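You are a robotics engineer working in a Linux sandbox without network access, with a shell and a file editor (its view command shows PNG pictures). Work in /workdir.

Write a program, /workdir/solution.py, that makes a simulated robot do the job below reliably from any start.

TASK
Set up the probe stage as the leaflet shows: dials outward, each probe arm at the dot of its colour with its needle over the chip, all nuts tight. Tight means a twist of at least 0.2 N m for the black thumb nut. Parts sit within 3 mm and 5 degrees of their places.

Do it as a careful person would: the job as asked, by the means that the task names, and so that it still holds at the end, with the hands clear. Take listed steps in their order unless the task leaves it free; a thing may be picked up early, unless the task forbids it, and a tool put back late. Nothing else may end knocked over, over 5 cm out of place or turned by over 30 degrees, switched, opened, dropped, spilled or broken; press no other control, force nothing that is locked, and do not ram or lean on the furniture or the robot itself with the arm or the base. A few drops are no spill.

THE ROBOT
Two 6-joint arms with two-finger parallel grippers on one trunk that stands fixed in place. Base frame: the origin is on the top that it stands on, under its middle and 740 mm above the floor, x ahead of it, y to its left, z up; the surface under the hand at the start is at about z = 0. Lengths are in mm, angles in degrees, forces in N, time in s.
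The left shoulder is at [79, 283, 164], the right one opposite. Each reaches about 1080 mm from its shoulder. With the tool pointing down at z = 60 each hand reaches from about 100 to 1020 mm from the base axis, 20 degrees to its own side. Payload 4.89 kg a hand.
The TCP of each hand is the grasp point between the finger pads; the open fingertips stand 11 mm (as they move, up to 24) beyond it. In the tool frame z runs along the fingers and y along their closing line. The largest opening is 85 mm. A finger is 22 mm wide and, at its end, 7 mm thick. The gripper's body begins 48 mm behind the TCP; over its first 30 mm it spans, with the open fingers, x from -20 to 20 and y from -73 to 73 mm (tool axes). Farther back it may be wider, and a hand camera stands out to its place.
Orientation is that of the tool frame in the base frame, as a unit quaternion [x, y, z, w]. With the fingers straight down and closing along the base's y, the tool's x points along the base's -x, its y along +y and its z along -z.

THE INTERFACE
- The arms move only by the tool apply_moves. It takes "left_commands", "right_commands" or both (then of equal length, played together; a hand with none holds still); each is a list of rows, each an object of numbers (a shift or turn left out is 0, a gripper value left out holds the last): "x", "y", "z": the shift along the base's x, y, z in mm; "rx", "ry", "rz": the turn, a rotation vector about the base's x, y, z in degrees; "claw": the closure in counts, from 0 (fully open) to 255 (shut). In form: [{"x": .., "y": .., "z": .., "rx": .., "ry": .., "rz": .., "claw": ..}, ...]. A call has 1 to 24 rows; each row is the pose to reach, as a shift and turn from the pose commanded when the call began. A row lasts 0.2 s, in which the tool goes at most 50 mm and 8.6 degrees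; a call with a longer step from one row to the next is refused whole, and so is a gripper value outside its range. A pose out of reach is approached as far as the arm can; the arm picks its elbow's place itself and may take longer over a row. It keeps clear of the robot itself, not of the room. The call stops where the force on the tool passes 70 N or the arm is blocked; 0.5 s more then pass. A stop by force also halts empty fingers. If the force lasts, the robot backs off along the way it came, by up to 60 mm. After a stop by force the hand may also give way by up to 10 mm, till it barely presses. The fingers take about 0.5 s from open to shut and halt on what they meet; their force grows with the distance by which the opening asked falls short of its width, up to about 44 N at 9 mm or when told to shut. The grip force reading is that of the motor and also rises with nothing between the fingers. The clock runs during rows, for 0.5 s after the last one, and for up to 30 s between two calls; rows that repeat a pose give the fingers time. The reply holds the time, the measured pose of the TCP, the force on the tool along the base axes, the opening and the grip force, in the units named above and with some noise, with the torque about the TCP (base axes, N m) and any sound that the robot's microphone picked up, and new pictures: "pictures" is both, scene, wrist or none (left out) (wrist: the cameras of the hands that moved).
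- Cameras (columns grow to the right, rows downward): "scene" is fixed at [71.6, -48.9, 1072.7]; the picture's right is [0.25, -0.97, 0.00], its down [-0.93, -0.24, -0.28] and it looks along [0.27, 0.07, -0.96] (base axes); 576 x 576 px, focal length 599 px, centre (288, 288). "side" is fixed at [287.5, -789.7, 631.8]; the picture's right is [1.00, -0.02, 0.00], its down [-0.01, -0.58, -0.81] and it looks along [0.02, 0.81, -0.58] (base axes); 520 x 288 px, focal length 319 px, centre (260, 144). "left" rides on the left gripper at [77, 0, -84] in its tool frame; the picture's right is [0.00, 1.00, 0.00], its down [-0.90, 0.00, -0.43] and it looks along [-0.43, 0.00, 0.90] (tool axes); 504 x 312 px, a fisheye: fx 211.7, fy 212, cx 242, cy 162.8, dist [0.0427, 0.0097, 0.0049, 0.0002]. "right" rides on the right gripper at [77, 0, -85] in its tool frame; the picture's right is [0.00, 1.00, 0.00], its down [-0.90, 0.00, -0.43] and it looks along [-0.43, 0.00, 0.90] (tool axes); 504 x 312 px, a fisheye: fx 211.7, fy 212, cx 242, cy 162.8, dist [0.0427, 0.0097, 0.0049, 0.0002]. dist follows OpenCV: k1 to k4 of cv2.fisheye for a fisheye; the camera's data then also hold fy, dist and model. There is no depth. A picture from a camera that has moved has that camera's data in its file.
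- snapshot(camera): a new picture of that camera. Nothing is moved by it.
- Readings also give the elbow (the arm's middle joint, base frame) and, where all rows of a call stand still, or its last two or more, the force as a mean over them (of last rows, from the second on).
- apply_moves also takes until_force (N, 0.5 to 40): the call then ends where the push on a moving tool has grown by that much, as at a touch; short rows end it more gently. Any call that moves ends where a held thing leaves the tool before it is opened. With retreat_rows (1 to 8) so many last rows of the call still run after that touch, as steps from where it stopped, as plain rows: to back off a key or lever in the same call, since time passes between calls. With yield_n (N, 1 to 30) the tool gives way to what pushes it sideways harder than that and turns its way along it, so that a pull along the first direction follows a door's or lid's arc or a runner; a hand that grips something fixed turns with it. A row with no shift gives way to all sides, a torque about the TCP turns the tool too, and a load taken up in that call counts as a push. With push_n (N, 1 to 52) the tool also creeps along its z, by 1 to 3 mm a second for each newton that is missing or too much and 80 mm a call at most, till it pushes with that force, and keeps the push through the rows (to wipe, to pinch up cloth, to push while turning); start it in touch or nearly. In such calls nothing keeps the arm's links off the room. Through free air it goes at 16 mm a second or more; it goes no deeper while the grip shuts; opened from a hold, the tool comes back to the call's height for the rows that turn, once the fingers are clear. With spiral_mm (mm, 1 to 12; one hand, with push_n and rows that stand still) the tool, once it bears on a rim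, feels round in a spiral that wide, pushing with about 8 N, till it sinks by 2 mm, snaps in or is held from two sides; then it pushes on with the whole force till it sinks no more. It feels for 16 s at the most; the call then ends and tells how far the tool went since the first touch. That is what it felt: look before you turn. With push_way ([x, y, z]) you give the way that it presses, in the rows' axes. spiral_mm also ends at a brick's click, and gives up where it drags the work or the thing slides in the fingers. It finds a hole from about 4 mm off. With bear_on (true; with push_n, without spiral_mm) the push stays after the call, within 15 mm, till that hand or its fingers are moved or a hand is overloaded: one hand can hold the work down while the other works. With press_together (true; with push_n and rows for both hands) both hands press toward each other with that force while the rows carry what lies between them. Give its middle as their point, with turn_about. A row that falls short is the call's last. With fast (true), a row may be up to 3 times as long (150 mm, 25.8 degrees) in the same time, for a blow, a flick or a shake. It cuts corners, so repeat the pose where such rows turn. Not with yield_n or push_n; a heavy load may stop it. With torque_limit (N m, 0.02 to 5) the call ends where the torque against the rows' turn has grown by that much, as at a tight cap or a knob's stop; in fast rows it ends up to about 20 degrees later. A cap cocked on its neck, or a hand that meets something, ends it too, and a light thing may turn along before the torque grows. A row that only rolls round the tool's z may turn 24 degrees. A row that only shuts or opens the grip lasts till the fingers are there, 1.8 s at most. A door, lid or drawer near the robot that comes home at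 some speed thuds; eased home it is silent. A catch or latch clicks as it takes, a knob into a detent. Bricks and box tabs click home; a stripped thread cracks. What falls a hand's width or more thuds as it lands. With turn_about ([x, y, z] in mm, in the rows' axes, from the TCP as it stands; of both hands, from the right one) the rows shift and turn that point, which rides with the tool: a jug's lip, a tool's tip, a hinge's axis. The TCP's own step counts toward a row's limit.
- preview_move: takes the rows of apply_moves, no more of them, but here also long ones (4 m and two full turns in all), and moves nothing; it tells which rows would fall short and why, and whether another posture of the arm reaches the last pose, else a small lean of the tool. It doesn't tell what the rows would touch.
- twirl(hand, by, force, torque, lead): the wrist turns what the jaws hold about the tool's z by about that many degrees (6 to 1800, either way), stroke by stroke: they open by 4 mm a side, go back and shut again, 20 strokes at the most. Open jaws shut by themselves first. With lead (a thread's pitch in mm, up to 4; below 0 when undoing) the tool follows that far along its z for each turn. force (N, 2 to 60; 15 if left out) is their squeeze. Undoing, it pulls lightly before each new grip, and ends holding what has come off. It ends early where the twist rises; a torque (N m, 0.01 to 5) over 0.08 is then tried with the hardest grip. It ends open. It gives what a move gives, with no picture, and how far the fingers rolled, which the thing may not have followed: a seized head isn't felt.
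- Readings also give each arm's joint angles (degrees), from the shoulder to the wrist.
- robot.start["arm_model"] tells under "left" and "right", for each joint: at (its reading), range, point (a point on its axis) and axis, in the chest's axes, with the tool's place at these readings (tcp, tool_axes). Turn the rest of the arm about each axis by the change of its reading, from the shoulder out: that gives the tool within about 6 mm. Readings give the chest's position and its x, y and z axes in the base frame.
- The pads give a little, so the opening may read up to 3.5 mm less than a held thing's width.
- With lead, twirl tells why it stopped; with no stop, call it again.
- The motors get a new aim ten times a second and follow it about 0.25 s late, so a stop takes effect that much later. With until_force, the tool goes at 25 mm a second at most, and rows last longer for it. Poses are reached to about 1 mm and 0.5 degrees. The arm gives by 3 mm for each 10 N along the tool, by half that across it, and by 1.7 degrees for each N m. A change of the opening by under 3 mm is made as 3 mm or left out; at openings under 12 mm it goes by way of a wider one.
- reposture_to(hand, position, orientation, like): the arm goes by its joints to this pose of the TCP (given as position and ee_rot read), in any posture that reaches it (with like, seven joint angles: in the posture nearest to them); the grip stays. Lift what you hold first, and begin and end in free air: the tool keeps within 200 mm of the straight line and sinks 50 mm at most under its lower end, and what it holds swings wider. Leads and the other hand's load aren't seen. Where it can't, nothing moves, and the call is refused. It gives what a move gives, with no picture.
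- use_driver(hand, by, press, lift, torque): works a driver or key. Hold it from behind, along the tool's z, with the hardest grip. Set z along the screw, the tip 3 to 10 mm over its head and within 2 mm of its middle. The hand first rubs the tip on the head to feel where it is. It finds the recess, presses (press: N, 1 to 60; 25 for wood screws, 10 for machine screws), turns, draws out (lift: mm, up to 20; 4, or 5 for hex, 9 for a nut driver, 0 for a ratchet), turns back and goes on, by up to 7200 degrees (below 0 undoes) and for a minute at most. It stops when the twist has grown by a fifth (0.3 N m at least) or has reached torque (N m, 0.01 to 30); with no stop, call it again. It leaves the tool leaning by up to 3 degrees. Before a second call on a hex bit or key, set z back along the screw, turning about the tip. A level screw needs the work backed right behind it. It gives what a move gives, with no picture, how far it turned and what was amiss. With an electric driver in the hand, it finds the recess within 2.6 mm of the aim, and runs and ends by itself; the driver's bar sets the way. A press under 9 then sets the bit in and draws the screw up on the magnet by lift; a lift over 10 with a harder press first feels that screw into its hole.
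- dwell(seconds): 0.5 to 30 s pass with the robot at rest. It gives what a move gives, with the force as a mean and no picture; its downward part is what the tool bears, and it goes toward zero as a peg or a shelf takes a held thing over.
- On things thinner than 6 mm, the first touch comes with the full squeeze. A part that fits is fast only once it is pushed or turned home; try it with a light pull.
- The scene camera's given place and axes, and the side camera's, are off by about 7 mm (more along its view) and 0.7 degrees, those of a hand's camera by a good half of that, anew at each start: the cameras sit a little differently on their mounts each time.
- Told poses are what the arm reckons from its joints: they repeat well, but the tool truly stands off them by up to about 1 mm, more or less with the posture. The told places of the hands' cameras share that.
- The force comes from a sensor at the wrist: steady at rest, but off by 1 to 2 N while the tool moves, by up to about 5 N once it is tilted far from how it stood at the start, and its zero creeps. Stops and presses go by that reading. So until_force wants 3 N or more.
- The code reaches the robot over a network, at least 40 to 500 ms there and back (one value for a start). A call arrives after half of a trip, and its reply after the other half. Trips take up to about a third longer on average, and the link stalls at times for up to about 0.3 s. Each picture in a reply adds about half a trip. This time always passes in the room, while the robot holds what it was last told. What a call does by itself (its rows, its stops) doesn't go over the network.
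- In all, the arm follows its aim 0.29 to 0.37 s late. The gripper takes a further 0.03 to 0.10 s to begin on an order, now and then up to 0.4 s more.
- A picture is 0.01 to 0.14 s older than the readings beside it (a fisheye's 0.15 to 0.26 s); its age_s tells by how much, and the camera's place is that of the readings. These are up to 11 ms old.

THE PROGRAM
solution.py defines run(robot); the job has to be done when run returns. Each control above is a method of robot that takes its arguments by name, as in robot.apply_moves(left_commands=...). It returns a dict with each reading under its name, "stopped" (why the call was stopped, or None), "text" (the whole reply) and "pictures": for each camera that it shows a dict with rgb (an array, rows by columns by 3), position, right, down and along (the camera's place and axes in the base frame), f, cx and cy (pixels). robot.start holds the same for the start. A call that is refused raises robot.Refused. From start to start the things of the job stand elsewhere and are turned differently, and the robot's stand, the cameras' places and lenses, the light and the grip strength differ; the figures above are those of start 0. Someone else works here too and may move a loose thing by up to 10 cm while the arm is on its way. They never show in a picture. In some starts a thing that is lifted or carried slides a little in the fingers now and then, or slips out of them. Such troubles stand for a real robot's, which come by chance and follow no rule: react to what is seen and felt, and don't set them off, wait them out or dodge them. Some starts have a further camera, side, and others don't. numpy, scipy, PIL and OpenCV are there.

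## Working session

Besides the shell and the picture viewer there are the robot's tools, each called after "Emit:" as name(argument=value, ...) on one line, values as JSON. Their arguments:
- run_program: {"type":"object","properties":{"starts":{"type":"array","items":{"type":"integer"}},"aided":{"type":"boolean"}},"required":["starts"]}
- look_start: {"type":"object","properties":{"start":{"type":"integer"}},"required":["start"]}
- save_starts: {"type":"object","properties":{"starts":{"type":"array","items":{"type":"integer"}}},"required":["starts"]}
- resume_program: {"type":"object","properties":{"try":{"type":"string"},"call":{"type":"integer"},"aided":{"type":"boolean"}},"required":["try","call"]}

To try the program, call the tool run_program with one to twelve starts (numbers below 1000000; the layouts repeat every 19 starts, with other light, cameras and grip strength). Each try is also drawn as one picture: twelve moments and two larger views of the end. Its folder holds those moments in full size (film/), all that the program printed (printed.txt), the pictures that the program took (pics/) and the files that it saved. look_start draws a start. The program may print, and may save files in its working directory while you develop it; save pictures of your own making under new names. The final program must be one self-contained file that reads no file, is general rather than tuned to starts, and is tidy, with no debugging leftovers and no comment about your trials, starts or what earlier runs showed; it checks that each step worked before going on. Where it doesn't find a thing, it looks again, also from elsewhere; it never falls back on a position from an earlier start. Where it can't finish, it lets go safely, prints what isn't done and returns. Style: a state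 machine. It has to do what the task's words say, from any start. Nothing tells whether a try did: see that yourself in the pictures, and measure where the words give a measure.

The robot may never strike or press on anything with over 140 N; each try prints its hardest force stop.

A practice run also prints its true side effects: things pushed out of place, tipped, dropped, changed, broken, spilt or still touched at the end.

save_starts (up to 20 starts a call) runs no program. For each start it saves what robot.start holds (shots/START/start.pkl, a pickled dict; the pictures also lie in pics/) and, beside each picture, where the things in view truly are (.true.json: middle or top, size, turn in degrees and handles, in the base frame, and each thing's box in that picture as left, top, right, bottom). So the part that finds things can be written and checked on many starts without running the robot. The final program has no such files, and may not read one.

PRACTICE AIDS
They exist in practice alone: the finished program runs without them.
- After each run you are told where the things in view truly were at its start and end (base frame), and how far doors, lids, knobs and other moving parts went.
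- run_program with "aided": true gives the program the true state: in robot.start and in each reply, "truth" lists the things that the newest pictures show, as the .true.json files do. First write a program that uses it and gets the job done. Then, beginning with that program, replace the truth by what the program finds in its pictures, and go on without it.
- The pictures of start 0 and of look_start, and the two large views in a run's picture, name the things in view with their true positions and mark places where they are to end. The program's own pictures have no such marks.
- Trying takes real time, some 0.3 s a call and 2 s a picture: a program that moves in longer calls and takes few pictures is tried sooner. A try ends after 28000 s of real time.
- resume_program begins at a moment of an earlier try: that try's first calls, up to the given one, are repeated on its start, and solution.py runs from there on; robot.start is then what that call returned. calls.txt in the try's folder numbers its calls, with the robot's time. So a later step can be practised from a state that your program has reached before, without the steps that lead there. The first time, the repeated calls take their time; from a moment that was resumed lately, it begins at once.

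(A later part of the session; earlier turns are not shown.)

Emit:
run_program(starts=[3,4,13,16,0,1,6,7,14,15,17,18], aided=true)

```text
start 3: the program ran to its end; ended at 669 s after 458 calls; force stops 0; side effects: none; picture: runs/016_start3/film.png
truly, at the start (base frame, mm): brass chuck middle [426.0, 285.0, 16.0], turned -165.0 degrees; chip carrier middle [441.0, -303.0, 16.0], turned -118.0 degrees; probe positioner middle [270.0, 389.0, 21.0], turned -11.0 degrees; red probe arm middle [231.0, -203.0, 18.0], turned -147.0 degrees; probe positioner middle [144.0, -314.0, 17.0], turned 73.0 degrees; blue probe arm middle [143.0, 247.0, 10.0], turned 157.0 degrees; probe positioner middle [336.0, 312.0, 25.0], turned -146.0 degrees; yellow probe arm middle [92.0, -176.0, 6.0], turned -37.0 degrees; probe positioner middle [319.0, -383.0, 25.0], turned -105.0 degrees; green probe arm middle [250.0, 203.0, 21.0], turned 90.0 degrees; black thumb nut middle [193.0, -361.0, 15.0], turned -73.0 degrees; black thumb nut middle [239.0, 283.0, 15.0], turned 90.0 degrees; black thumb nut middle [251.0, -325.0, 15.0], turned -90.0 degrees; black thumb nut middle [28.0, 213.0, 7.0], turned -79.0 degrees; probe stage leaflet middle [603.0, -17.0, 133.0], turned -92.0 degrees
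truly, at the end (base frame, mm): brass chuck middle [423.0, 231.0, 16.0], turned -116.0 degrees; chip carrier middle [422.0, -252.0, 16.0], turned 119.0 degrees; probe positioner middle [270.0, 389.0, 21.0], turned -11.0 degrees; red probe arm middle [231.0, -202.0, 18.0], turned -147.0 degrees; probe positioner middle [144.0, -314.0, 17.0], turned 73.0 degrees; blue probe arm middle [143.0, 247.0, 10.0], turned 157.0 degrees; probe positioner middle [334.0, 315.0, 25.0], turned -150.0 degrees; yellow probe arm middle [32.0, -176.0, 6.0], turned -38.0 degrees; probe positioner middle [319.0, -383.0, 25.0], turned -105.0 degrees; green probe arm middle [250.0, 203.0, 21.0], turned 90.0 degrees; black thumb nut middle [193.0, -361.0, 15.0], turned -73.0 degrees; black thumb nut middle [424.0, 151.0, 15.0], turned 122.0 degrees; black thumb nut middle [251.0, -325.0, 15.0], turned -90.0 degrees; black thumb nut middle [28.0, 213.0, 7.0], turned -79.0 degrees; probe stage leaflet middle [603.0, -17.0, 133.0], turned -92.0 degrees
inspect: the positioner is no longer there
Not done: the chuck, the chip carrier, the positioner at the red dot, the positioner at the yellow dot, the positioner at the green dot, the positioner at the blue dot, the red probe arm at the red dot, the yellow probe arm at the yellow dot, the green probe arm at the green dot, the blue probe arm at the blue dot, the thumb nut at the red dot, the thumb nut at the yellow dot, the thumb nut at the green dot, the thumb nut at the blue dot
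sim 669 s, real 1339 s, 109 pictures

start 4: the program ran to its end; ended at 763 s after 509 calls; force stops 0; side effects: none; picture: runs/016_start4/film.png
truly, at the start (base frame, mm): brass chuck middle [439.0, 228.0, 16.0], turned -46.0 degrees; chip carrier middle [349.0, -278.0, 16.0], turned -42.0 degrees; probe positioner middle [177.0, 182.0, 25.0], turned 57.0 degrees; red probe arm middle [236.0, -205.0, 14.0], turned -10.0 degrees; probe positioner middle [103.0, -139.0, 17.0], turned -72.0 degrees; blue probe arm middle [87.0, 177.0, 6.0], turned -44.0 degrees; probe positioner middle [254.0, 367.0, 25.0], turned 16.0 degrees; yellow probe arm middle [113.0, -300.0, 6.0], turned 47.0 degrees; probe positioner middle [343.0, -368.0, 25.0], turned -57.0 degrees; green probe arm middle [230.0, 223.0, 14.0], turned 97.0 degrees; black thumb nut middle [194.0, -325.0, 15.0], turned -90.0 degrees; black thumb nut middle [199.0, 320.0, 15.0], turned -88.0 degrees; black thumb nut middle [284.0, -366.0, 15.0], turned 147.0 degrees; black thumb nut middle [109.0, 255.0, 7.0], turned -37.0 degrees; probe stage leaflet middle [604.0, 0.0, 133.0], turned -89.0 degrees; pink kit board middle [325.0, -10.0, 8.0], turned -90.0 degrees
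truly, at the end (base frame, mm): brass chuck middle [423.0, 230.0, 16.0], turned -58.0 degrees; chip carrier middle [423.0, -251.0, 16.0], turned -93.0 degrees; probe positioner middle [177.0, 182.0, 25.0], turned 57.0 degrees; red probe arm middle [236.0, -205.0, 14.0], turned -10.0 degrees; probe positioner middle [103.0, -139.0, 17.0], turned -72.0 degrees; blue probe arm middle [87.0, 177.0, 6.0], turned -44.0 degrees; probe positioner middle [254.0, 367.0, 25.0], turned 16.0 degrees; yellow probe arm middle [113.0, -240.0, 6.0], turned 48.0 degrees; probe positioner middle [343.0, -369.0, 25.0], turned -57.0 degrees; green probe arm middle [230.0, 223.0, 14.0], turned 97.0 degrees; black thumb nut middle [194.0, -325.0, 15.0], turned -90.0 degrees; black thumb nut middle [199.0, 320.0, 15.0], turned -88.0 degrees; black thumb nut middle [403.0, -329.0, 15.0], turned 170.0 degrees; black thumb nut middle [109.0, 255.0, 7.0], turned -37.0 degrees; probe stage leaflet middle [604.0, 0.0, 133.0], turned -89.0 degrees
inspect: the thumb nut is no longer there
inspect: the positioner is no longer there
carry: stopped in row 16 (left hand): the held thing left the tool; the commanded pose is now the measured one
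grasp: stopped in row 5 (left hand): the held thing left the tool; the commanded pose is now the measured one
Not done: the chuck, the chip carrier, the positioner at the red dot, the positioner at the yellow dot, the positioner at the green dot, the positioner at the blue dot, the red probe arm at the red dot, the yellow probe arm at the yellow dot, the green probe arm at the green dot, the blue probe arm at the blue dot, the thumb nut at the red dot, the thumb nut at the yellow dot, the thumb nut at the green dot, the thumb nut at the blue dot
sim 763 s, real 1500 s, 122 pictures

start 13: the program ran to its end; ended at 728 s after 462 calls; force stops 0; side effects: none; picture: runs/016_start13/film.png
truly, at the start (base frame, mm): brass chuck middle [451.0, 292.0, 16.0], turned -79.0 degrees; chip carrier middle [392.0, -323.0, 16.0], turned 31.0 degrees; probe positioner middle [312.0, 168.0, 25.0], turned 96.0 degrees; red probe arm middle [250.0, -223.0, 21.0], turned -90.0 degrees; probe positioner middle [302.0, -273.0, 25.0], turned 149.0 degrees; blue probe arm middle [138.0, 270.0, 6.0], turned -88.0 degrees; probe positioner middle [246.0, 317.0, 25.0], turned 60.0 degrees; yellow probe arm middle [197.0, -223.0, 21.0], turned -90.0 degrees; probe positioner middle [280.0, -378.0, 25.0], turned -144.0 degrees; green probe arm middle [250.0, 203.0, 21.0], turned 90.0 degrees; black thumb nut middle [50.0, -160.0, 7.0], turned -165.0 degrees; black thumb nut middle [308.0, 344.0, 15.0], turned 23.0 degrees; black thumb nut middle [219.0, -346.0, 15.0], turned 168.0 degrees; black thumb nut middle [68.0, 237.0, 7.0], turned 150.0 degrees; probe stage leaflet middle [607.0, -5.0, 133.0], turned -89.0 degrees; pink kit board middle [325.0,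 -10.0, 8.0], turned -90.0 degrees
truly, at the end (base frame, mm): brass chuck middle [423.0, 150.0, 16.0], turned 66.0 degrees; chip carrier middle [422.0, -254.0, 16.0], turned 153.0 degrees; probe positioner middle [312.0, 168.0, 25.0], turned 96.0 degrees; red probe arm middle [250.0, -223.0, 21.0], turned -90.0 degrees; probe positioner middle [318.0, -247.0, 22.0], turned 147.0 degrees; blue probe arm middle [138.0, 270.0, 6.0], turned -88.0 degrees; probe positioner middle [246.0, 317.0, 25.0], turned 60.0 degrees; yellow probe arm middle [172.0, -188.0, 14.0], turned -90.0 degrees; probe positioner middle [280.0, -378.0, 25.0], turned -144.0 degrees; green probe arm middle [250.0, 203.0, 21.0], turned 90.0 degrees; black thumb nut middle [50.0, -160.0, 7.0], turned -165.0 degrees; black thumb nut middle [411.0, 267.0, 20.0], turned -3.0 degrees; black thumb nut middle [219.0, -346.0, 15.0], turned 169.0 degrees; black thumb nut middle [68.0, 237.0, 7.0], turned 150.0 degrees; probe stage leaflet middle [607.0, -5.0, 133.0], turned -89.0 degrees
inspect: the thumb nut is no longer there
inspect: the positioner is no longer there
carry: stopped in row 16 (left hand): the held thing left the tool; the commanded pose is now the measured one
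Not done: the chuck, the chip carrier, the positioner at the red dot, the positioner at the yellow dot, the positioner at the green dot, the positioner at the blue dot, the red probe arm at the red dot, the yellow probe arm at the yellow dot, the green probe arm at the green dot, the blue probe arm at the blue dot, the thumb nut at the red dot, the thumb nut at the yellow dot, the thumb nut at the green dot, the thumb nut at the blue dot
sim 728 s, real 1438 s, 110 pictures

start 16: the program ran to its end; ended at 802 s after 508 calls; force stops 0; side effects: none; picture: runs/016_start16/film.png
truly, at the start (base frame, mm): brass chuck middle [373.0, 262.0, 16.0], turned 22.0 degrees; chip carrier middle [452.0, -287.0, 16.0], turned -173.0 degrees; probe positioner middle [84.0, 77.0, 17.0], turned 92.0 degrees; red probe arm middle [250.0, -223.0, 21.0], turned -90.0 degrees; probe positioner middle [82.0, -52.0, 17.0], turned -81.0 degrees; blue probe arm middle [197.0, 203.0, 21.0], turned 90.0 degrees; probe positioner middle [43.0, 155.0, 17.0], turned -102.0 degrees; yellow probe arm middle [118.0, -300.0, 6.0], turned -165.0 degrees; probe positioner middle [9.0, -132.0, 17.0], turned -157.0 degrees; green probe arm middle [250.0, 203.0, 21.0], turned 90.0 degrees; black thumb nut middle [178.0, -373.0, 15.0], turned -143.0 degrees; black thumb nut middle [289.0, 293.0, 15.0], turned -20.0 degrees; black thumb nut middle [299.0, -328.0, 15.0], turned -155.0 degrees; black thumb nut middle [190.0, 282.0, 15.0], turned -87.0 degrees; probe stage leaflet middle [590.0, 19.0, 133.0], turned -90.0 degrees; pink kit board middle [325.0, -10.0, 8.0], turned -90.0 degrees
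truly, at the end (base frame, mm): brass chuck middle [343.0, 220.0, 16.0], turned 177.0 degrees; chip carrier middle [401.0, -327.0, 16.0], turned -174.0 degrees; probe positioner middle [84.0, 77.0, 17.0], turned 92.0 degrees; red probe arm middle [250.0, -223.0, 21.0], turned -90.0 degrees; probe positioner middle [82.0, -52.0, 17.0], turned -81.0 degrees; blue probe arm middle [197.0, 203.0, 21.0], turned 90.0 degrees; probe positioner middle [9.0, 188.0, 17.0], turned -90.0 degrees; yellow probe arm middle [114.0, -283.0, 6.0], turned -162.0 degrees; probe positioner middle [9.0, -132.0, 17.0], turned -157.0 degrees; green probe arm middle [250.0, 203.0, 21.0], turned 90.0 degrees; black thumb nut middle [178.0, -373.0, 15.0], turned -143.0 degrees; black thumb nut middle [423.0, 149.0, 15.0], turned -71.0 degrees; black thumb nut middle [299.0, -328.0, 15.0], turned -155.0 degrees; black thumb nut middle [190.0, 282.0, 15.0], turned -87.0 degrees; probe stage leaflet middle [590.0, 19.0, 133.0], turned -90.0 degrees
inspect: the yellow probe arm is no longer there
Not done: the chuck, the chip carrier, the positioner at the red dot, the positioner at the yellow dot, the positioner at the green dot, the positioner at the blue dot, the red probe arm at the red dot, the yellow probe arm at the yellow dot, the green probe arm at the green dot, the blue probe arm at the blue dot, the thumb nut at the red dot, the thumb nut at the yellow dot, the thumb nut at the green dot, the thumb nut at the blue dot
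sim 802 s, real 1529 s, 119 pictures

start 0: the program ran to its end; ended at 1839 s after 708 calls; force stops 0; side effects: none; picture: runs/016_start0/film.png
truly, at the start (base frame, mm): brass chuck middle [409.0, 230.0, 16.0], turned -142.0 degrees; chip carrier middle [462.0, -235.0, 16.0], turned 3.0 degrees; probe positioner middle [190.0, 347.0, 25.0], turned -89.0 degrees; red probe arm middle [250.0, -223.0, 21.0], turned -90.0 degrees; probe positioner middle [340.0, -362.0, 25.0], turned 34.0 degrees; blue probe arm middle [94.0, 165.0, 6.0], turned 64.0 degrees; probe positioner middle [335.0, 358.0, 25.0], turned 89.0 degrees; yellow probe arm middle [172.0, -238.0, 14.0], turned 76.0 degrees; probe positioner middle [104.0, -144.0, 17.0], turned -121.0 degrees; green probe arm middle [225.0, 221.0, 14.0], turned -93.0 degrees; black thumb nut middle [89.0, -244.0, 7.0], turned -162.0 degrees; black thumb nut middle [288.0, 291.0, 15.0], turned 13.0 degrees; black thumb nut middle [226.0, -328.0, 15.0], turned 93.0 degrees; black thumb nut middle [64.0, 287.0, 7.0], turned 88.0 degrees; probe stage leaflet middle [603.0, -9.0, 133.0], turned -88.0 degrees; pink kit board middle [325.0, -10.0, 8.0], turned -90.0 degrees
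truly, at the end (base frame, mm): brass chuck middle [272.0, -10.0, 34.0], turned -153.0 degrees; chip carrier middle [271.0, -10.0, 46.0], turned -89.0 degrees; probe positioner middle [225.0, 65.0, 43.0], turned 123.0 degrees; red probe arm middle [300.0, 37.0, 60.0], turned 58.0 degrees; probe positioner middle [319.0, -85.0, 43.0], turned -58.0 degrees; blue probe arm middle [301.0, -57.0, 60.0], turned -57.0 degrees; probe positioner middle [318.0, 65.0, 43.0], turned 58.0 degrees; yellow probe arm middle [243.0, 37.0, 60.0], turned 123.0 degrees; probe positioner middle [225.0, -85.0, 43.0], turned -121.0 degrees; green probe arm middle [243.0, -56.0, 60.0], turned -121.0 degrees; black thumb nut middle [229.0, -80.0, 75.0], turned -170.0 degrees; black thumb nut middle [315.0, 59.0, 75.0], turned -10.0 degrees; black thumb nut middle [315.0, -80.0, 75.0], turned 85.0 degrees; black thumb nut middle [228.0, 59.0, 75.0], turned 81.0 degrees; probe stage leaflet middle [603.0, -9.0, 133.0], turned -88.0 degrees
grasp: stopped in row 5 (right hand): the held thing left the tool; the commanded pose is now the measured one
grasp: the fingers did not close on the thumb nut as they should
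inspect: the thumb nut is no longer there
The probe stage is set up and all nuts are tight.
sim 1838 s, real 3809 s, 175 pictures

start 1: the program ran to its end; ended at 1770 s after 702 calls; force stops 0; side effects: none; picture: runs/016_start1/film.png
truly, at the start (base frame, mm): brass chuck middle [355.0, 360.0, 16.0], turned 74.0 degrees; chip carrier middle [454.0, -260.0, 16.0], turned -2.0 degrees; probe positioner middle [306.0, 187.0, 25.0], turned 90.0 degrees; red probe arm middle [250.0, -223.0, 21.0], turned -90.0 degrees; probe positioner middle [266.0, -411.0, 21.0], turned -108.0 degrees; blue probe arm middle [197.0, 203.0, 21.0], turned 90.0 degrees; probe positioner middle [306.0, 277.0, 25.0], turned 90.0 degrees; yellow probe arm middle [154.0, -240.0, 11.0], turned -121.0 degrees; probe positioner middle [23.0, -111.0, 17.0], turned 49.0 degrees; green probe arm middle [250.0, 203.0, 21.0], turned 90.0 degrees; black thumb nut middle [167.0, -331.0, 15.0], turned 5.0 degrees; black thumb nut middle [244.0, 288.0, 15.0], turned -139.0 degrees; black thumb nut middle [322.0, -358.0, 15.0], turned 98.0 degrees; black thumb nut middle [130.0, 153.0, 7.0], turned -68.0 degrees; probe stage leaflet middle [609.0, 89.0, 133.0], turned -89.0 degrees; pink kit board middle [325.0, -10.0, 8.0], turned -90.0 degrees
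truly, at the end (base frame, mm): brass chuck middle [272.0, -10.0, 34.0], turned 87.0 degrees; chip carrier middle [271.0, -10.0, 46.0], turned -91.0 degrees; probe positioner middle [319.0, 65.0, 43.0], turned 57.0 degrees; red probe arm middle [301.0, 36.0, 60.0], turned 58.0 degrees; probe positioner middle [223.0, -84.0, 43.0], turned -123.0 degrees; blue probe arm middle [300.0, -56.0, 60.0], turned -59.0 degrees; probe positioner middle [225.0, 66.0, 43.0], turned 121.0 degrees; yellow probe arm middle [243.0, 37.0, 60.0], turned 121.0 degrees; probe positioner middle [318.0, -85.0, 43.0], turned -59.0 degrees; green probe arm middle [241.0, -56.0, 60.0], turned -123.0 degrees; black thumb nut middle [227.0, -79.0, 75.0], turned -20.0 degrees; black thumb nut middle [316.0, 59.0, 75.0], turned -178.0 degrees; black thumb nut middle [314.0, -80.0, 75.0], turned 25.0 degrees; black thumb nut middle [229.0, 60.0, 75.0], turned -87.0 degrees; probe stage leaflet middle [609.0, 89.0, 133.0], turned -89.0 degrees
grasp: the yellow probe arm is not where it was seen
inspect: the yellow probe arm is no longer there
approach: the hand fell short of its aim
The probe stage is set up and all nuts are tight.
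sim 1770 s, real 3776 s, 168 pictures

start 6: the program ran to its end; ended at 1792 s after 723 calls; force stops 0; side effects: none; picture: runs/016_start6/film.png
truly, at the start (base frame, mm): brass chuck middle [420.0, 312.0, 16.0], turned 102.0 degrees; chip carrier middle [401.0, -248.0, 16.0], turned 81.0 degrees; probe positioner middle [79.0, 96.0, 17.0], turned -143.0 degrees; red probe arm middle [250.0, -123.0, 21.0], turned -90.0 degrees; probe positioner middle [314.0, -124.0, 25.0], turned 87.0 degrees; blue probe arm middle [170.0, 360.0, 15.0], turned 179.0 degrees; probe positioner middle [145.0, 301.0, 21.0], turned 118.0 degrees; yellow probe arm middle [197.0, -123.0, 21.0], turned -90.0 degrees; probe positioner middle [306.0, -197.0, 25.0], turned -90.0 degrees; green probe arm middle [287.0, 330.0, 14.0], turned -1.0 degrees; black thumb nut middle [72.0, -238.0, 7.0], turned 97.0 degrees; black thumb nut middle [322.0, 466.0, 15.0], turned 145.0 degrees; black thumb nut middle [245.0, -244.0, 15.0], turned 75.0 degrees; black thumb nut middle [184.0, 460.0, 15.0], turned -165.0 degrees; probe stage leaflet middle [592.0, 93.0, 133.0], turned -90.0 degrees; pink kit board middle [325.0, 90.0, 8.0], turned -90.0 degrees
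truly, at the end (base frame, mm): brass chuck middle [271.0, 89.0, 34.0], turned 90.0 degrees; chip carrier middle [272.0, 89.0, 46.0], turned -89.0 degrees; probe positioner middle [225.0, 15.0, 43.0], turned -122.0 degrees; red probe arm middle [300.0, 137.0, 60.0], turned 58.0 degrees; probe positioner middle [318.0, 166.0, 43.0], turned 58.0 degrees; blue probe arm middle [300.0, 43.0, 60.0], turned -58.0 degrees; probe positioner middle [224.0, 165.0, 43.0], turned 122.0 degrees; yellow probe arm middle [242.0, 136.0, 60.0], turned 122.0 degrees; probe positioner middle [319.0, 15.0, 43.0], turned -58.0 degrees; green probe arm middle [242.0, 43.0, 60.0], turned -121.0 degrees; black thumb nut middle [315.0, 21.0, 75.0], turned 73.0 degrees; black thumb nut middle [314.0, 160.0, 75.0], turned 123.0 degrees; black thumb nut middle [228.0, 20.0, 75.0], turned 65.0 degrees; black thumb nut middle [227.0, 159.0, 75.0], turned -177.0 degrees
inspect: stopped in row 15 (left hand): the arm was blocked (arm near the robot's body); the commanded pose is now the measured one
grasp: the blue probe arm is not where it was seen
set_down: the blue probe arm is not seen where the fingers should hold it
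set_down: the hand fell short of its aim
The probe stage is set up and all nuts are tight.
sim 1792 s, real 3897 s, 171 pictures

start 7: the program ran to its end; ended at 1542 s after 656 calls; force stops 0; side effects: none; picture: runs/016_start7/film.png
truly, at the start (base frame, mm): brass chuck middle [436.0, 161.0, 16.0], turned 98.0 degrees; chip carrier middle [355.0, -431.0, 16.0], turned -167.0 degrees; probe positioner middle [74.0, -124.0, 17.0], turned 151.0 degrees; red probe arm middle [302.0, -310.0, 14.0], turned -48.0 degrees; probe positioner middle [227.0, -474.0, 25.0], turned -11.0 degrees; blue probe arm middle [92.0, 143.0, 6.0], turned 32.0 degrees; probe positioner middle [99.0, -47.0, 17.0], turned 37.0 degrees; yellow probe arm middle [201.0, -275.0, 14.0], turned -166.0 degrees; probe positioner middle [306.0, -396.0, 25.0], turned -90.0 degrees; green probe arm middle [250.0, 103.0, 21.0], turned 90.0 degrees; black thumb nut middle [157.0, -471.0, 10.0], turned -71.0 degrees; black thumb nut middle [256.0, 244.0, 15.0], turned -173.0 degrees; black thumb nut middle [257.0, -384.0, 15.0], turned -173.0 degrees; black thumb nut middle [173.0, 256.0, 15.0], turned -148.0 degrees; probe stage leaflet middle [590.0, -110.0, 133.0], turned -90.0 degrees; pink kit board middle [325.0, -110.0, 8.0], turned -90.0 degrees
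truly, at the end (base frame, mm): brass chuck middle [272.0, -110.0, 34.0], turned 99.0 degrees; chip carrier middle [271.0, -111.0, 46.0], turned -90.0 degrees; probe positioner middle [225.0, -35.0, 43.0], turned 122.0 degrees; red probe arm middle [300.0, -63.0, 60.0], turned 58.0 degrees; probe positioner middle [225.0, -185.0, 43.0], turned -122.0 degrees; blue probe arm middle [301.0, -157.0, 61.0], turned -57.0 degrees; probe positioner middle [318.0, -34.0, 43.0], turned 58.0 degrees; yellow probe arm middle [243.0, -64.0, 60.0], turned 122.0 degrees; probe positioner middle [319.0, -184.0, 43.0], turned -58.0 degrees; green probe arm middle [243.0, -157.0, 60.0], turned -121.0 degrees; black thumb nut middle [151.0, -468.0, 7.0], turned -63.0 degrees; black thumb nut middle [315.0, -40.0, 75.0], turned 178.0 degrees; black thumb nut middle [228.0, -179.0, 75.0], turned 159.0 degrees; black thumb nut middle [228.0, -40.0, 75.0], turned -169.0 degrees
inspect: the thumb nut is no longer there
inspect: the thumb nut is no longer there
inspect: the thumb nut is no longer there
inspect: the thumb nut is no longer there
inspect: the thumb nut is no longer there
make_room: there is no way to take the thumb nut
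Not done: the thumb nut at the blue dot
sim 1542 s, real 3267 s, 162 pictures

start 14: the program ran to its end; ended at 1684 s after 597 calls; force stops 0; side effects: none; picture: runs/016_start14/film.png
truly, at the start (base frame, mm): brass chuck middle [464.0, 259.0, 16.0], turned -29.0 degrees; chip carrier middle [423.0, -306.0, 16.0], turned 154.0 degrees; probe positioner middle [306.0, 187.0, 25.0], turned 90.0 degrees; red probe arm middle [250.0, -223.0, 21.0], turned -90.0 degrees; probe positioner middle [38.0, -163.0, 17.0], turned 134.0 degrees; blue probe arm middle [146.0, 184.0, 10.0], turned 139.0 degrees; probe positioner middle [221.0, 384.0, 22.0], turned 151.0 degrees; yellow probe arm middle [197.0, -223.0, 21.0], turned -90.0 degrees; probe positioner middle [269.0, -387.0, 25.0], turned -160.0 degrees; green probe arm middle [253.0, 209.0, 22.0], turned -119.0 degrees; black thumb nut middle [119.0, -236.0, 7.0], turned -84.0 degrees; black thumb nut middle [302.0, 289.0, 15.0], turned -147.0 degrees; black thumb nut middle [310.0, -305.0, 15.0], turned -136.0 degrees; black thumb nut middle [228.0, 316.0, 15.0], turned -34.0 degrees; probe stage leaflet middle [613.0, -22.0, 133.0], turned -90.0 degrees; pink kit board middle [325.0, -10.0, 8.0], turned -90.0 degrees
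truly, at the end (base frame, mm): brass chuck middle [272.0, -10.0, 34.0], turned -20.0 degrees; chip carrier middle [272.0, -10.0, 46.0], turned -90.0 degrees; probe positioner middle [318.0, 64.0, 43.0], turned 58.0 degrees; red probe arm middle [301.0, 37.0, 60.0], turned 57.0 degrees; probe positioner middle [224.0, -85.0, 43.0], turned -122.0 degrees; blue probe arm middle [301.0, -56.0, 60.0], turned -58.0 degrees; probe positioner middle [225.0, 65.0, 43.0], turned 122.0 degrees; yellow probe arm middle [243.0, 36.0, 60.0], turned 122.0 degrees; probe positioner middle [319.0, -85.0, 43.0], turned -58.0 degrees; green probe arm middle [242.0, -56.0, 60.0], turned -122.0 degrees; black thumb nut middle [228.0, -80.0, 75.0], turned -101.0 degrees; black thumb nut middle [315.0, 59.0, 75.0], turned -167.0 degrees; black thumb nut middle [315.0, -80.0, 75.0], turned -142.0 degrees; black thumb nut middle [228.0, 59.0, 75.0], turned -50.0 degrees; probe stage leaflet middle [613.0, -22.0, 133.0], turned -90.0 degrees
The probe stage is set up and all nuts are tight.
sim 1684 s, real 3618 s, 147 pictures

start 15: the program ran to its end; ended at 918 s after 613 calls; force stops 0; side effects: none; picture: runs/016_start15/film.png
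truly, at the start (base frame, mm): brass chuck middle [385.0, 225.0, 16.0], turned 16.0 degrees; chip carrier middle [459.0, -366.0, 16.0], turned -123.0 degrees; probe positioner middle [24.0, -108.0, 17.0], turned -141.0 degrees; red probe arm middle [236.0, -317.0, 14.0], turned -124.0 degrees; probe positioner middle [317.0, -352.0, 25.0], turned -89.0 degrees; blue probe arm middle [138.0, 104.0, 6.0], turned -104.0 degrees; probe positioner middle [148.0, 200.0, 17.0], turned -95.0 degrees; yellow probe arm middle [104.0, -313.0, 6.0], turned -32.0 degrees; probe positioner middle [230.0, -454.0, 25.0], turned -75.0 degrees; green probe arm middle [302.0, 84.0, 14.0], turned 87.0 degrees; black thumb nut middle [167.0, -479.0, 15.0], turned 137.0 degrees; black thumb nut middle [228.0, 187.0, 15.0], turned -124.0 degrees; black thumb nut middle [281.0, -475.0, 15.0], turned -164.0 degrees; black thumb nut middle [89.0, 221.0, 7.0], turned -177.0 degrees; probe stage leaflet middle [605.0, -32.0, 133.0], turned -91.0 degrees; pink kit board middle [325.0, -110.0, 8.0], turned -90.0 degrees
truly, at the end (base frame, mm): brass chuck middle [273.0, -110.0, 34.0], turned 23.0 degrees; chip carrier middle [273.0, -110.0, 46.0], turned -90.0 degrees; probe positioner middle [226.0, -35.0, 43.0], turned 122.0 degrees; red probe arm middle [302.0, -63.0, 61.0], turned 58.0 degrees; probe positioner middle [320.0, -185.0, 43.0], turned -58.0 degrees; blue probe arm middle [302.0, -157.0, 61.0], turned -58.0 degrees; probe positioner middle [320.0, -35.0, 43.0], turned 58.0 degrees; yellow probe arm middle [103.0, -313.0, 6.0], turned -32.0 degrees; probe positioner middle [226.0, -185.0, 43.0], turned -122.0 degrees; green probe arm middle [244.0, -157.0, 61.0], turned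 -122.0 degrees; black thumb nut middle [167.0, -479.0, 15.0], turned 137.0 degrees; black thumb nut middle [228.0, 187.0, 15.0], turned -124.0 degrees; black thumb nut middle [281.0, -475.0, 15.0], turned -164.0 degrees; black thumb nut middle [89.0, 221.0, 7.0], turned -177.0 degrees
make_room: there is no way to take the red probe arm
make_room: there is no way to take the yellow probe arm
inspect: the yellow probe arm is no longer there
make_room: there is no way to take the yellow probe arm
inspect: the yellow probe arm is no longer there
make_room: there is no way to take the yellow probe arm
inspect: the yellow probe arm is no longer there
inspect: the yellow probe arm is no longer there
Not done: the yellow probe arm at the yellow dot, the thumb nut at the red dot, the thumb nut at the yellow dot, the thumb nut at the green dot, the thumb nut at the blue dot
sim 918 s, real 1781 s, 128 pictures

start 17: the program ran to its end; ended at 1575 s after 589 calls; force stops 0; side effects: none; picture: runs/016_start17/film.png
truly, at the start (base frame, mm): brass chuck middle [375.0, 316.0, 16.0], turned -33.0 degrees; chip carrier middle [454.0, -264.0, 16.0], turned -164.0 degrees; probe positioner middle [328.0, 179.0, 25.0], turned -39.0 degrees; red probe arm middle [231.0, -234.0, 14.0], turned 88.0 degrees; probe positioner middle [290.0, -280.0, 25.0], turned 108.0 degrees; blue probe arm middle [145.0, 144.0, 6.0], turned -77.0 degrees; probe positioner middle [278.0, 350.0, 25.0], turned -16.0 degrees; yellow probe arm middle [155.0, -246.0, 10.0], turned -112.0 degrees; probe positioner middle [103.0, 21.0, 17.0], turned 170.0 degrees; green probe arm middle [250.0, 203.0, 21.0], turned 90.0 degrees; black thumb nut middle [179.0, -380.0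, 15.0], turned -21.0 degrees; black thumb nut middle [231.0, 289.0, 15.0], turned -127.0 degrees; black thumb nut middle [294.0, -377.0, 15.0], turned 36.0 degrees; black thumb nut middle [59.0, 214.0, 7.0], turned 175.0 degrees; probe stage leaflet middle [608.0, 30.0, 133.0], turned -88.0 degrees; pink kit board middle [325.0, -10.0, 8.0], turned -90.0 degrees
truly, at the end (base frame, mm): brass chuck middle [272.0, -10.0, 34.0], turned -18.0 degrees; chip carrier middle [272.0, -10.0, 46.0], turned -90.0 degrees; probe positioner middle [319.0, 65.0, 43.0], turned 58.0 degrees; red probe arm middle [301.0, 37.0, 60.0], turned 58.0 degrees; probe positioner middle [225.0, -85.0, 43.0], turned -121.0 degrees; blue probe arm middle [301.0, -57.0, 60.0], turned -58.0 degrees; probe positioner middle [319.0, -85.0, 43.0], turned -58.0 degrees; yellow probe arm middle [242.0, 36.0, 60.0], turned 122.0 degrees; probe positioner middle [225.0, 65.0, 43.0], turned 122.0 degrees; green probe arm middle [242.0, -57.0, 60.0], turned -121.0 degrees; black thumb nut middle [228.0, -79.0, 75.0], turned -48.0 degrees; black thumb nut middle [315.0, 60.0, 75.0], turned -157.0 degrees; black thumb nut middle [315.0, -79.0, 75.0], turned 9.0 degrees; black thumb nut middle [228.0, 60.0, 75.0], turned 157.0 degrees
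The probe stage is set up and all nuts are tight.
sim 1575 s, real 3487 s, 147 pictures

start 18: the program ran to its end; ended at 1515 s after 605 calls; force stops 0; side effects: none; picture: runs/016_start18/film.png
truly, at the start (base frame, mm): brass chuck middle [377.0, 230.0, 16.0], turned -90.0 degrees; chip carrier middle [408.0, -324.0, 16.0], turned 31.0 degrees; probe positioner middle [104.0, 30.0, 17.0], turned -178.0 degrees; red probe arm middle [250.0, -223.0, 21.0], turned -90.0 degrees; probe positioner middle [110.0, -64.0, 17.0], turned 48.0 degrees; blue probe arm middle [80.0, 222.0, 6.0], turned 2.0 degrees; probe positioner middle [209.0, 335.0, 25.0], turned 91.0 degrees; yellow probe arm middle [197.0, -223.0, 21.0], turned -90.0 degrees; probe positioner middle [324.0, -340.0, 25.0], turned -121.0 degrees; green probe arm middle [266.0, 203.0, 14.0], turned -88.0 degrees; black thumb nut middle [155.0, -271.0, 9.0], turned 20.0 degrees; black thumb nut middle [257.0, 333.0, 15.0], turned -136.0 degrees; black thumb nut middle [244.0, -399.0, 9.0], turned 156.0 degrees; black thumb nut middle [104.0, 320.0, 7.0], turned 85.0 degrees; probe stage leaflet middle [599.0, -29.0, 133.0], turned -90.0 degrees
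truly, at the end (base frame, mm): brass chuck middle [272.0, -10.0, 34.0], turned -101.0 degrees; chip carrier middle [271.0, -10.0, 46.0], turned -91.0 degrees; probe positioner middle [225.0, 65.0, 43.0], turned 122.0 degrees; red probe arm middle [301.0, 36.0, 60.0], turned 58.0 degrees; probe positioner middle [318.0, -86.0, 43.0], turned -59.0 degrees; blue probe arm middle [300.0, -57.0, 60.0], turned -59.0 degrees; probe positioner middle [319.0, 65.0, 43.0], turned 58.0 degrees; yellow probe arm middle [244.0, 37.0, 60.0], turned 122.0 degrees; probe positioner middle [225.0, -85.0, 43.0], turned -122.0 degrees; green probe arm middle [242.0, -57.0, 60.0], turned -122.0 degrees; black thumb nut middle [228.0, -80.0, 75.0], turned -8.0 degrees; black thumb nut middle [228.0, 60.0, 75.0], turned -170.0 degrees; black thumb nut middle [315.0, -80.0, 75.0], turned 138.0 degrees; black thumb nut middle [315.0, 59.0, 75.0], turned 79.0 degrees; probe stage leaflet middle [599.0, -29.0, 133.0], turned -90.0 degrees
grasp: stopped in row 5 (right hand): the held thing left the tool; the commanded pose is now the measured one
The probe stage is set up and all nuts are tight.
sim 1515 s, real 3321 s, 149 pictures
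```

```bash
cd /workdir; ls; ls runs | tail -20; wc -l dev/src/*.py; cat dev/show.sh; cat dev/x.sh; cat dev/ed.py
```

```text
dev
log.txt
pics
runs
shots
solution.py
start0
v
014_start16
014_start17
014_start18
014_start5
014_start6
014_start7
015_start0
015_start2
016_start0
016_start1
016_start13
016_start14
016_start15
016_start16
016_start17
016_start18
016_start3
016_start4
016_start6
016_start7
    14 dev/src/00_head.py
   212 dev/src/10_geometry.py
   116 dev/src/20_body.py
   106 dev/src/30_model.py
   136 dev/src/35_kit.py
   156 dev/src/40_picture.py
    61 dev/src/44_stage.py
   338 dev/src/46_search.py
   102 dev/src/48_bench.py
   358 dev/src/50_motion.py
   246 dev/src/55_planning.py
   597 dev/src/60_job.py
  2442 total
#!/bin/sh
sed -e "s/stopped in row \([0-9]*\) ([a-z]* hand): the force on the tool changed by as much as was asked.*/TOUCH \1/" -e "s/'until_force'/uf/" $1/log.txt | tr -s ' ' | cut -c1-${2:-190}
#!/bin/sh
# usage: x.sh < script ; runs the script after the sources and shots helpers
cd /workdir; cat dev/src/*.py dev/shots.py - > /tmp/x_$$.py; timeout ${1:-500} python3 /tmp/x_$$.py; rm /tmp/x_$$.py
def sub(f,a,b,n=1):
    f='/workdir/dev/src/'+f if '/' not in f else f
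    s=open(f).read(); assert a in s,(f,a); open(f,'w').write(s.replace(a,b,n))
def cut(f,a,b,new):
    f='/workdir/dev/src/'+f if '/' not in f else f
    s=open(f).read(); i=s.index(a); j=s.index(b,i) if b else len(s); open(f,'w').write(s[:i]+new+s[j:])
```

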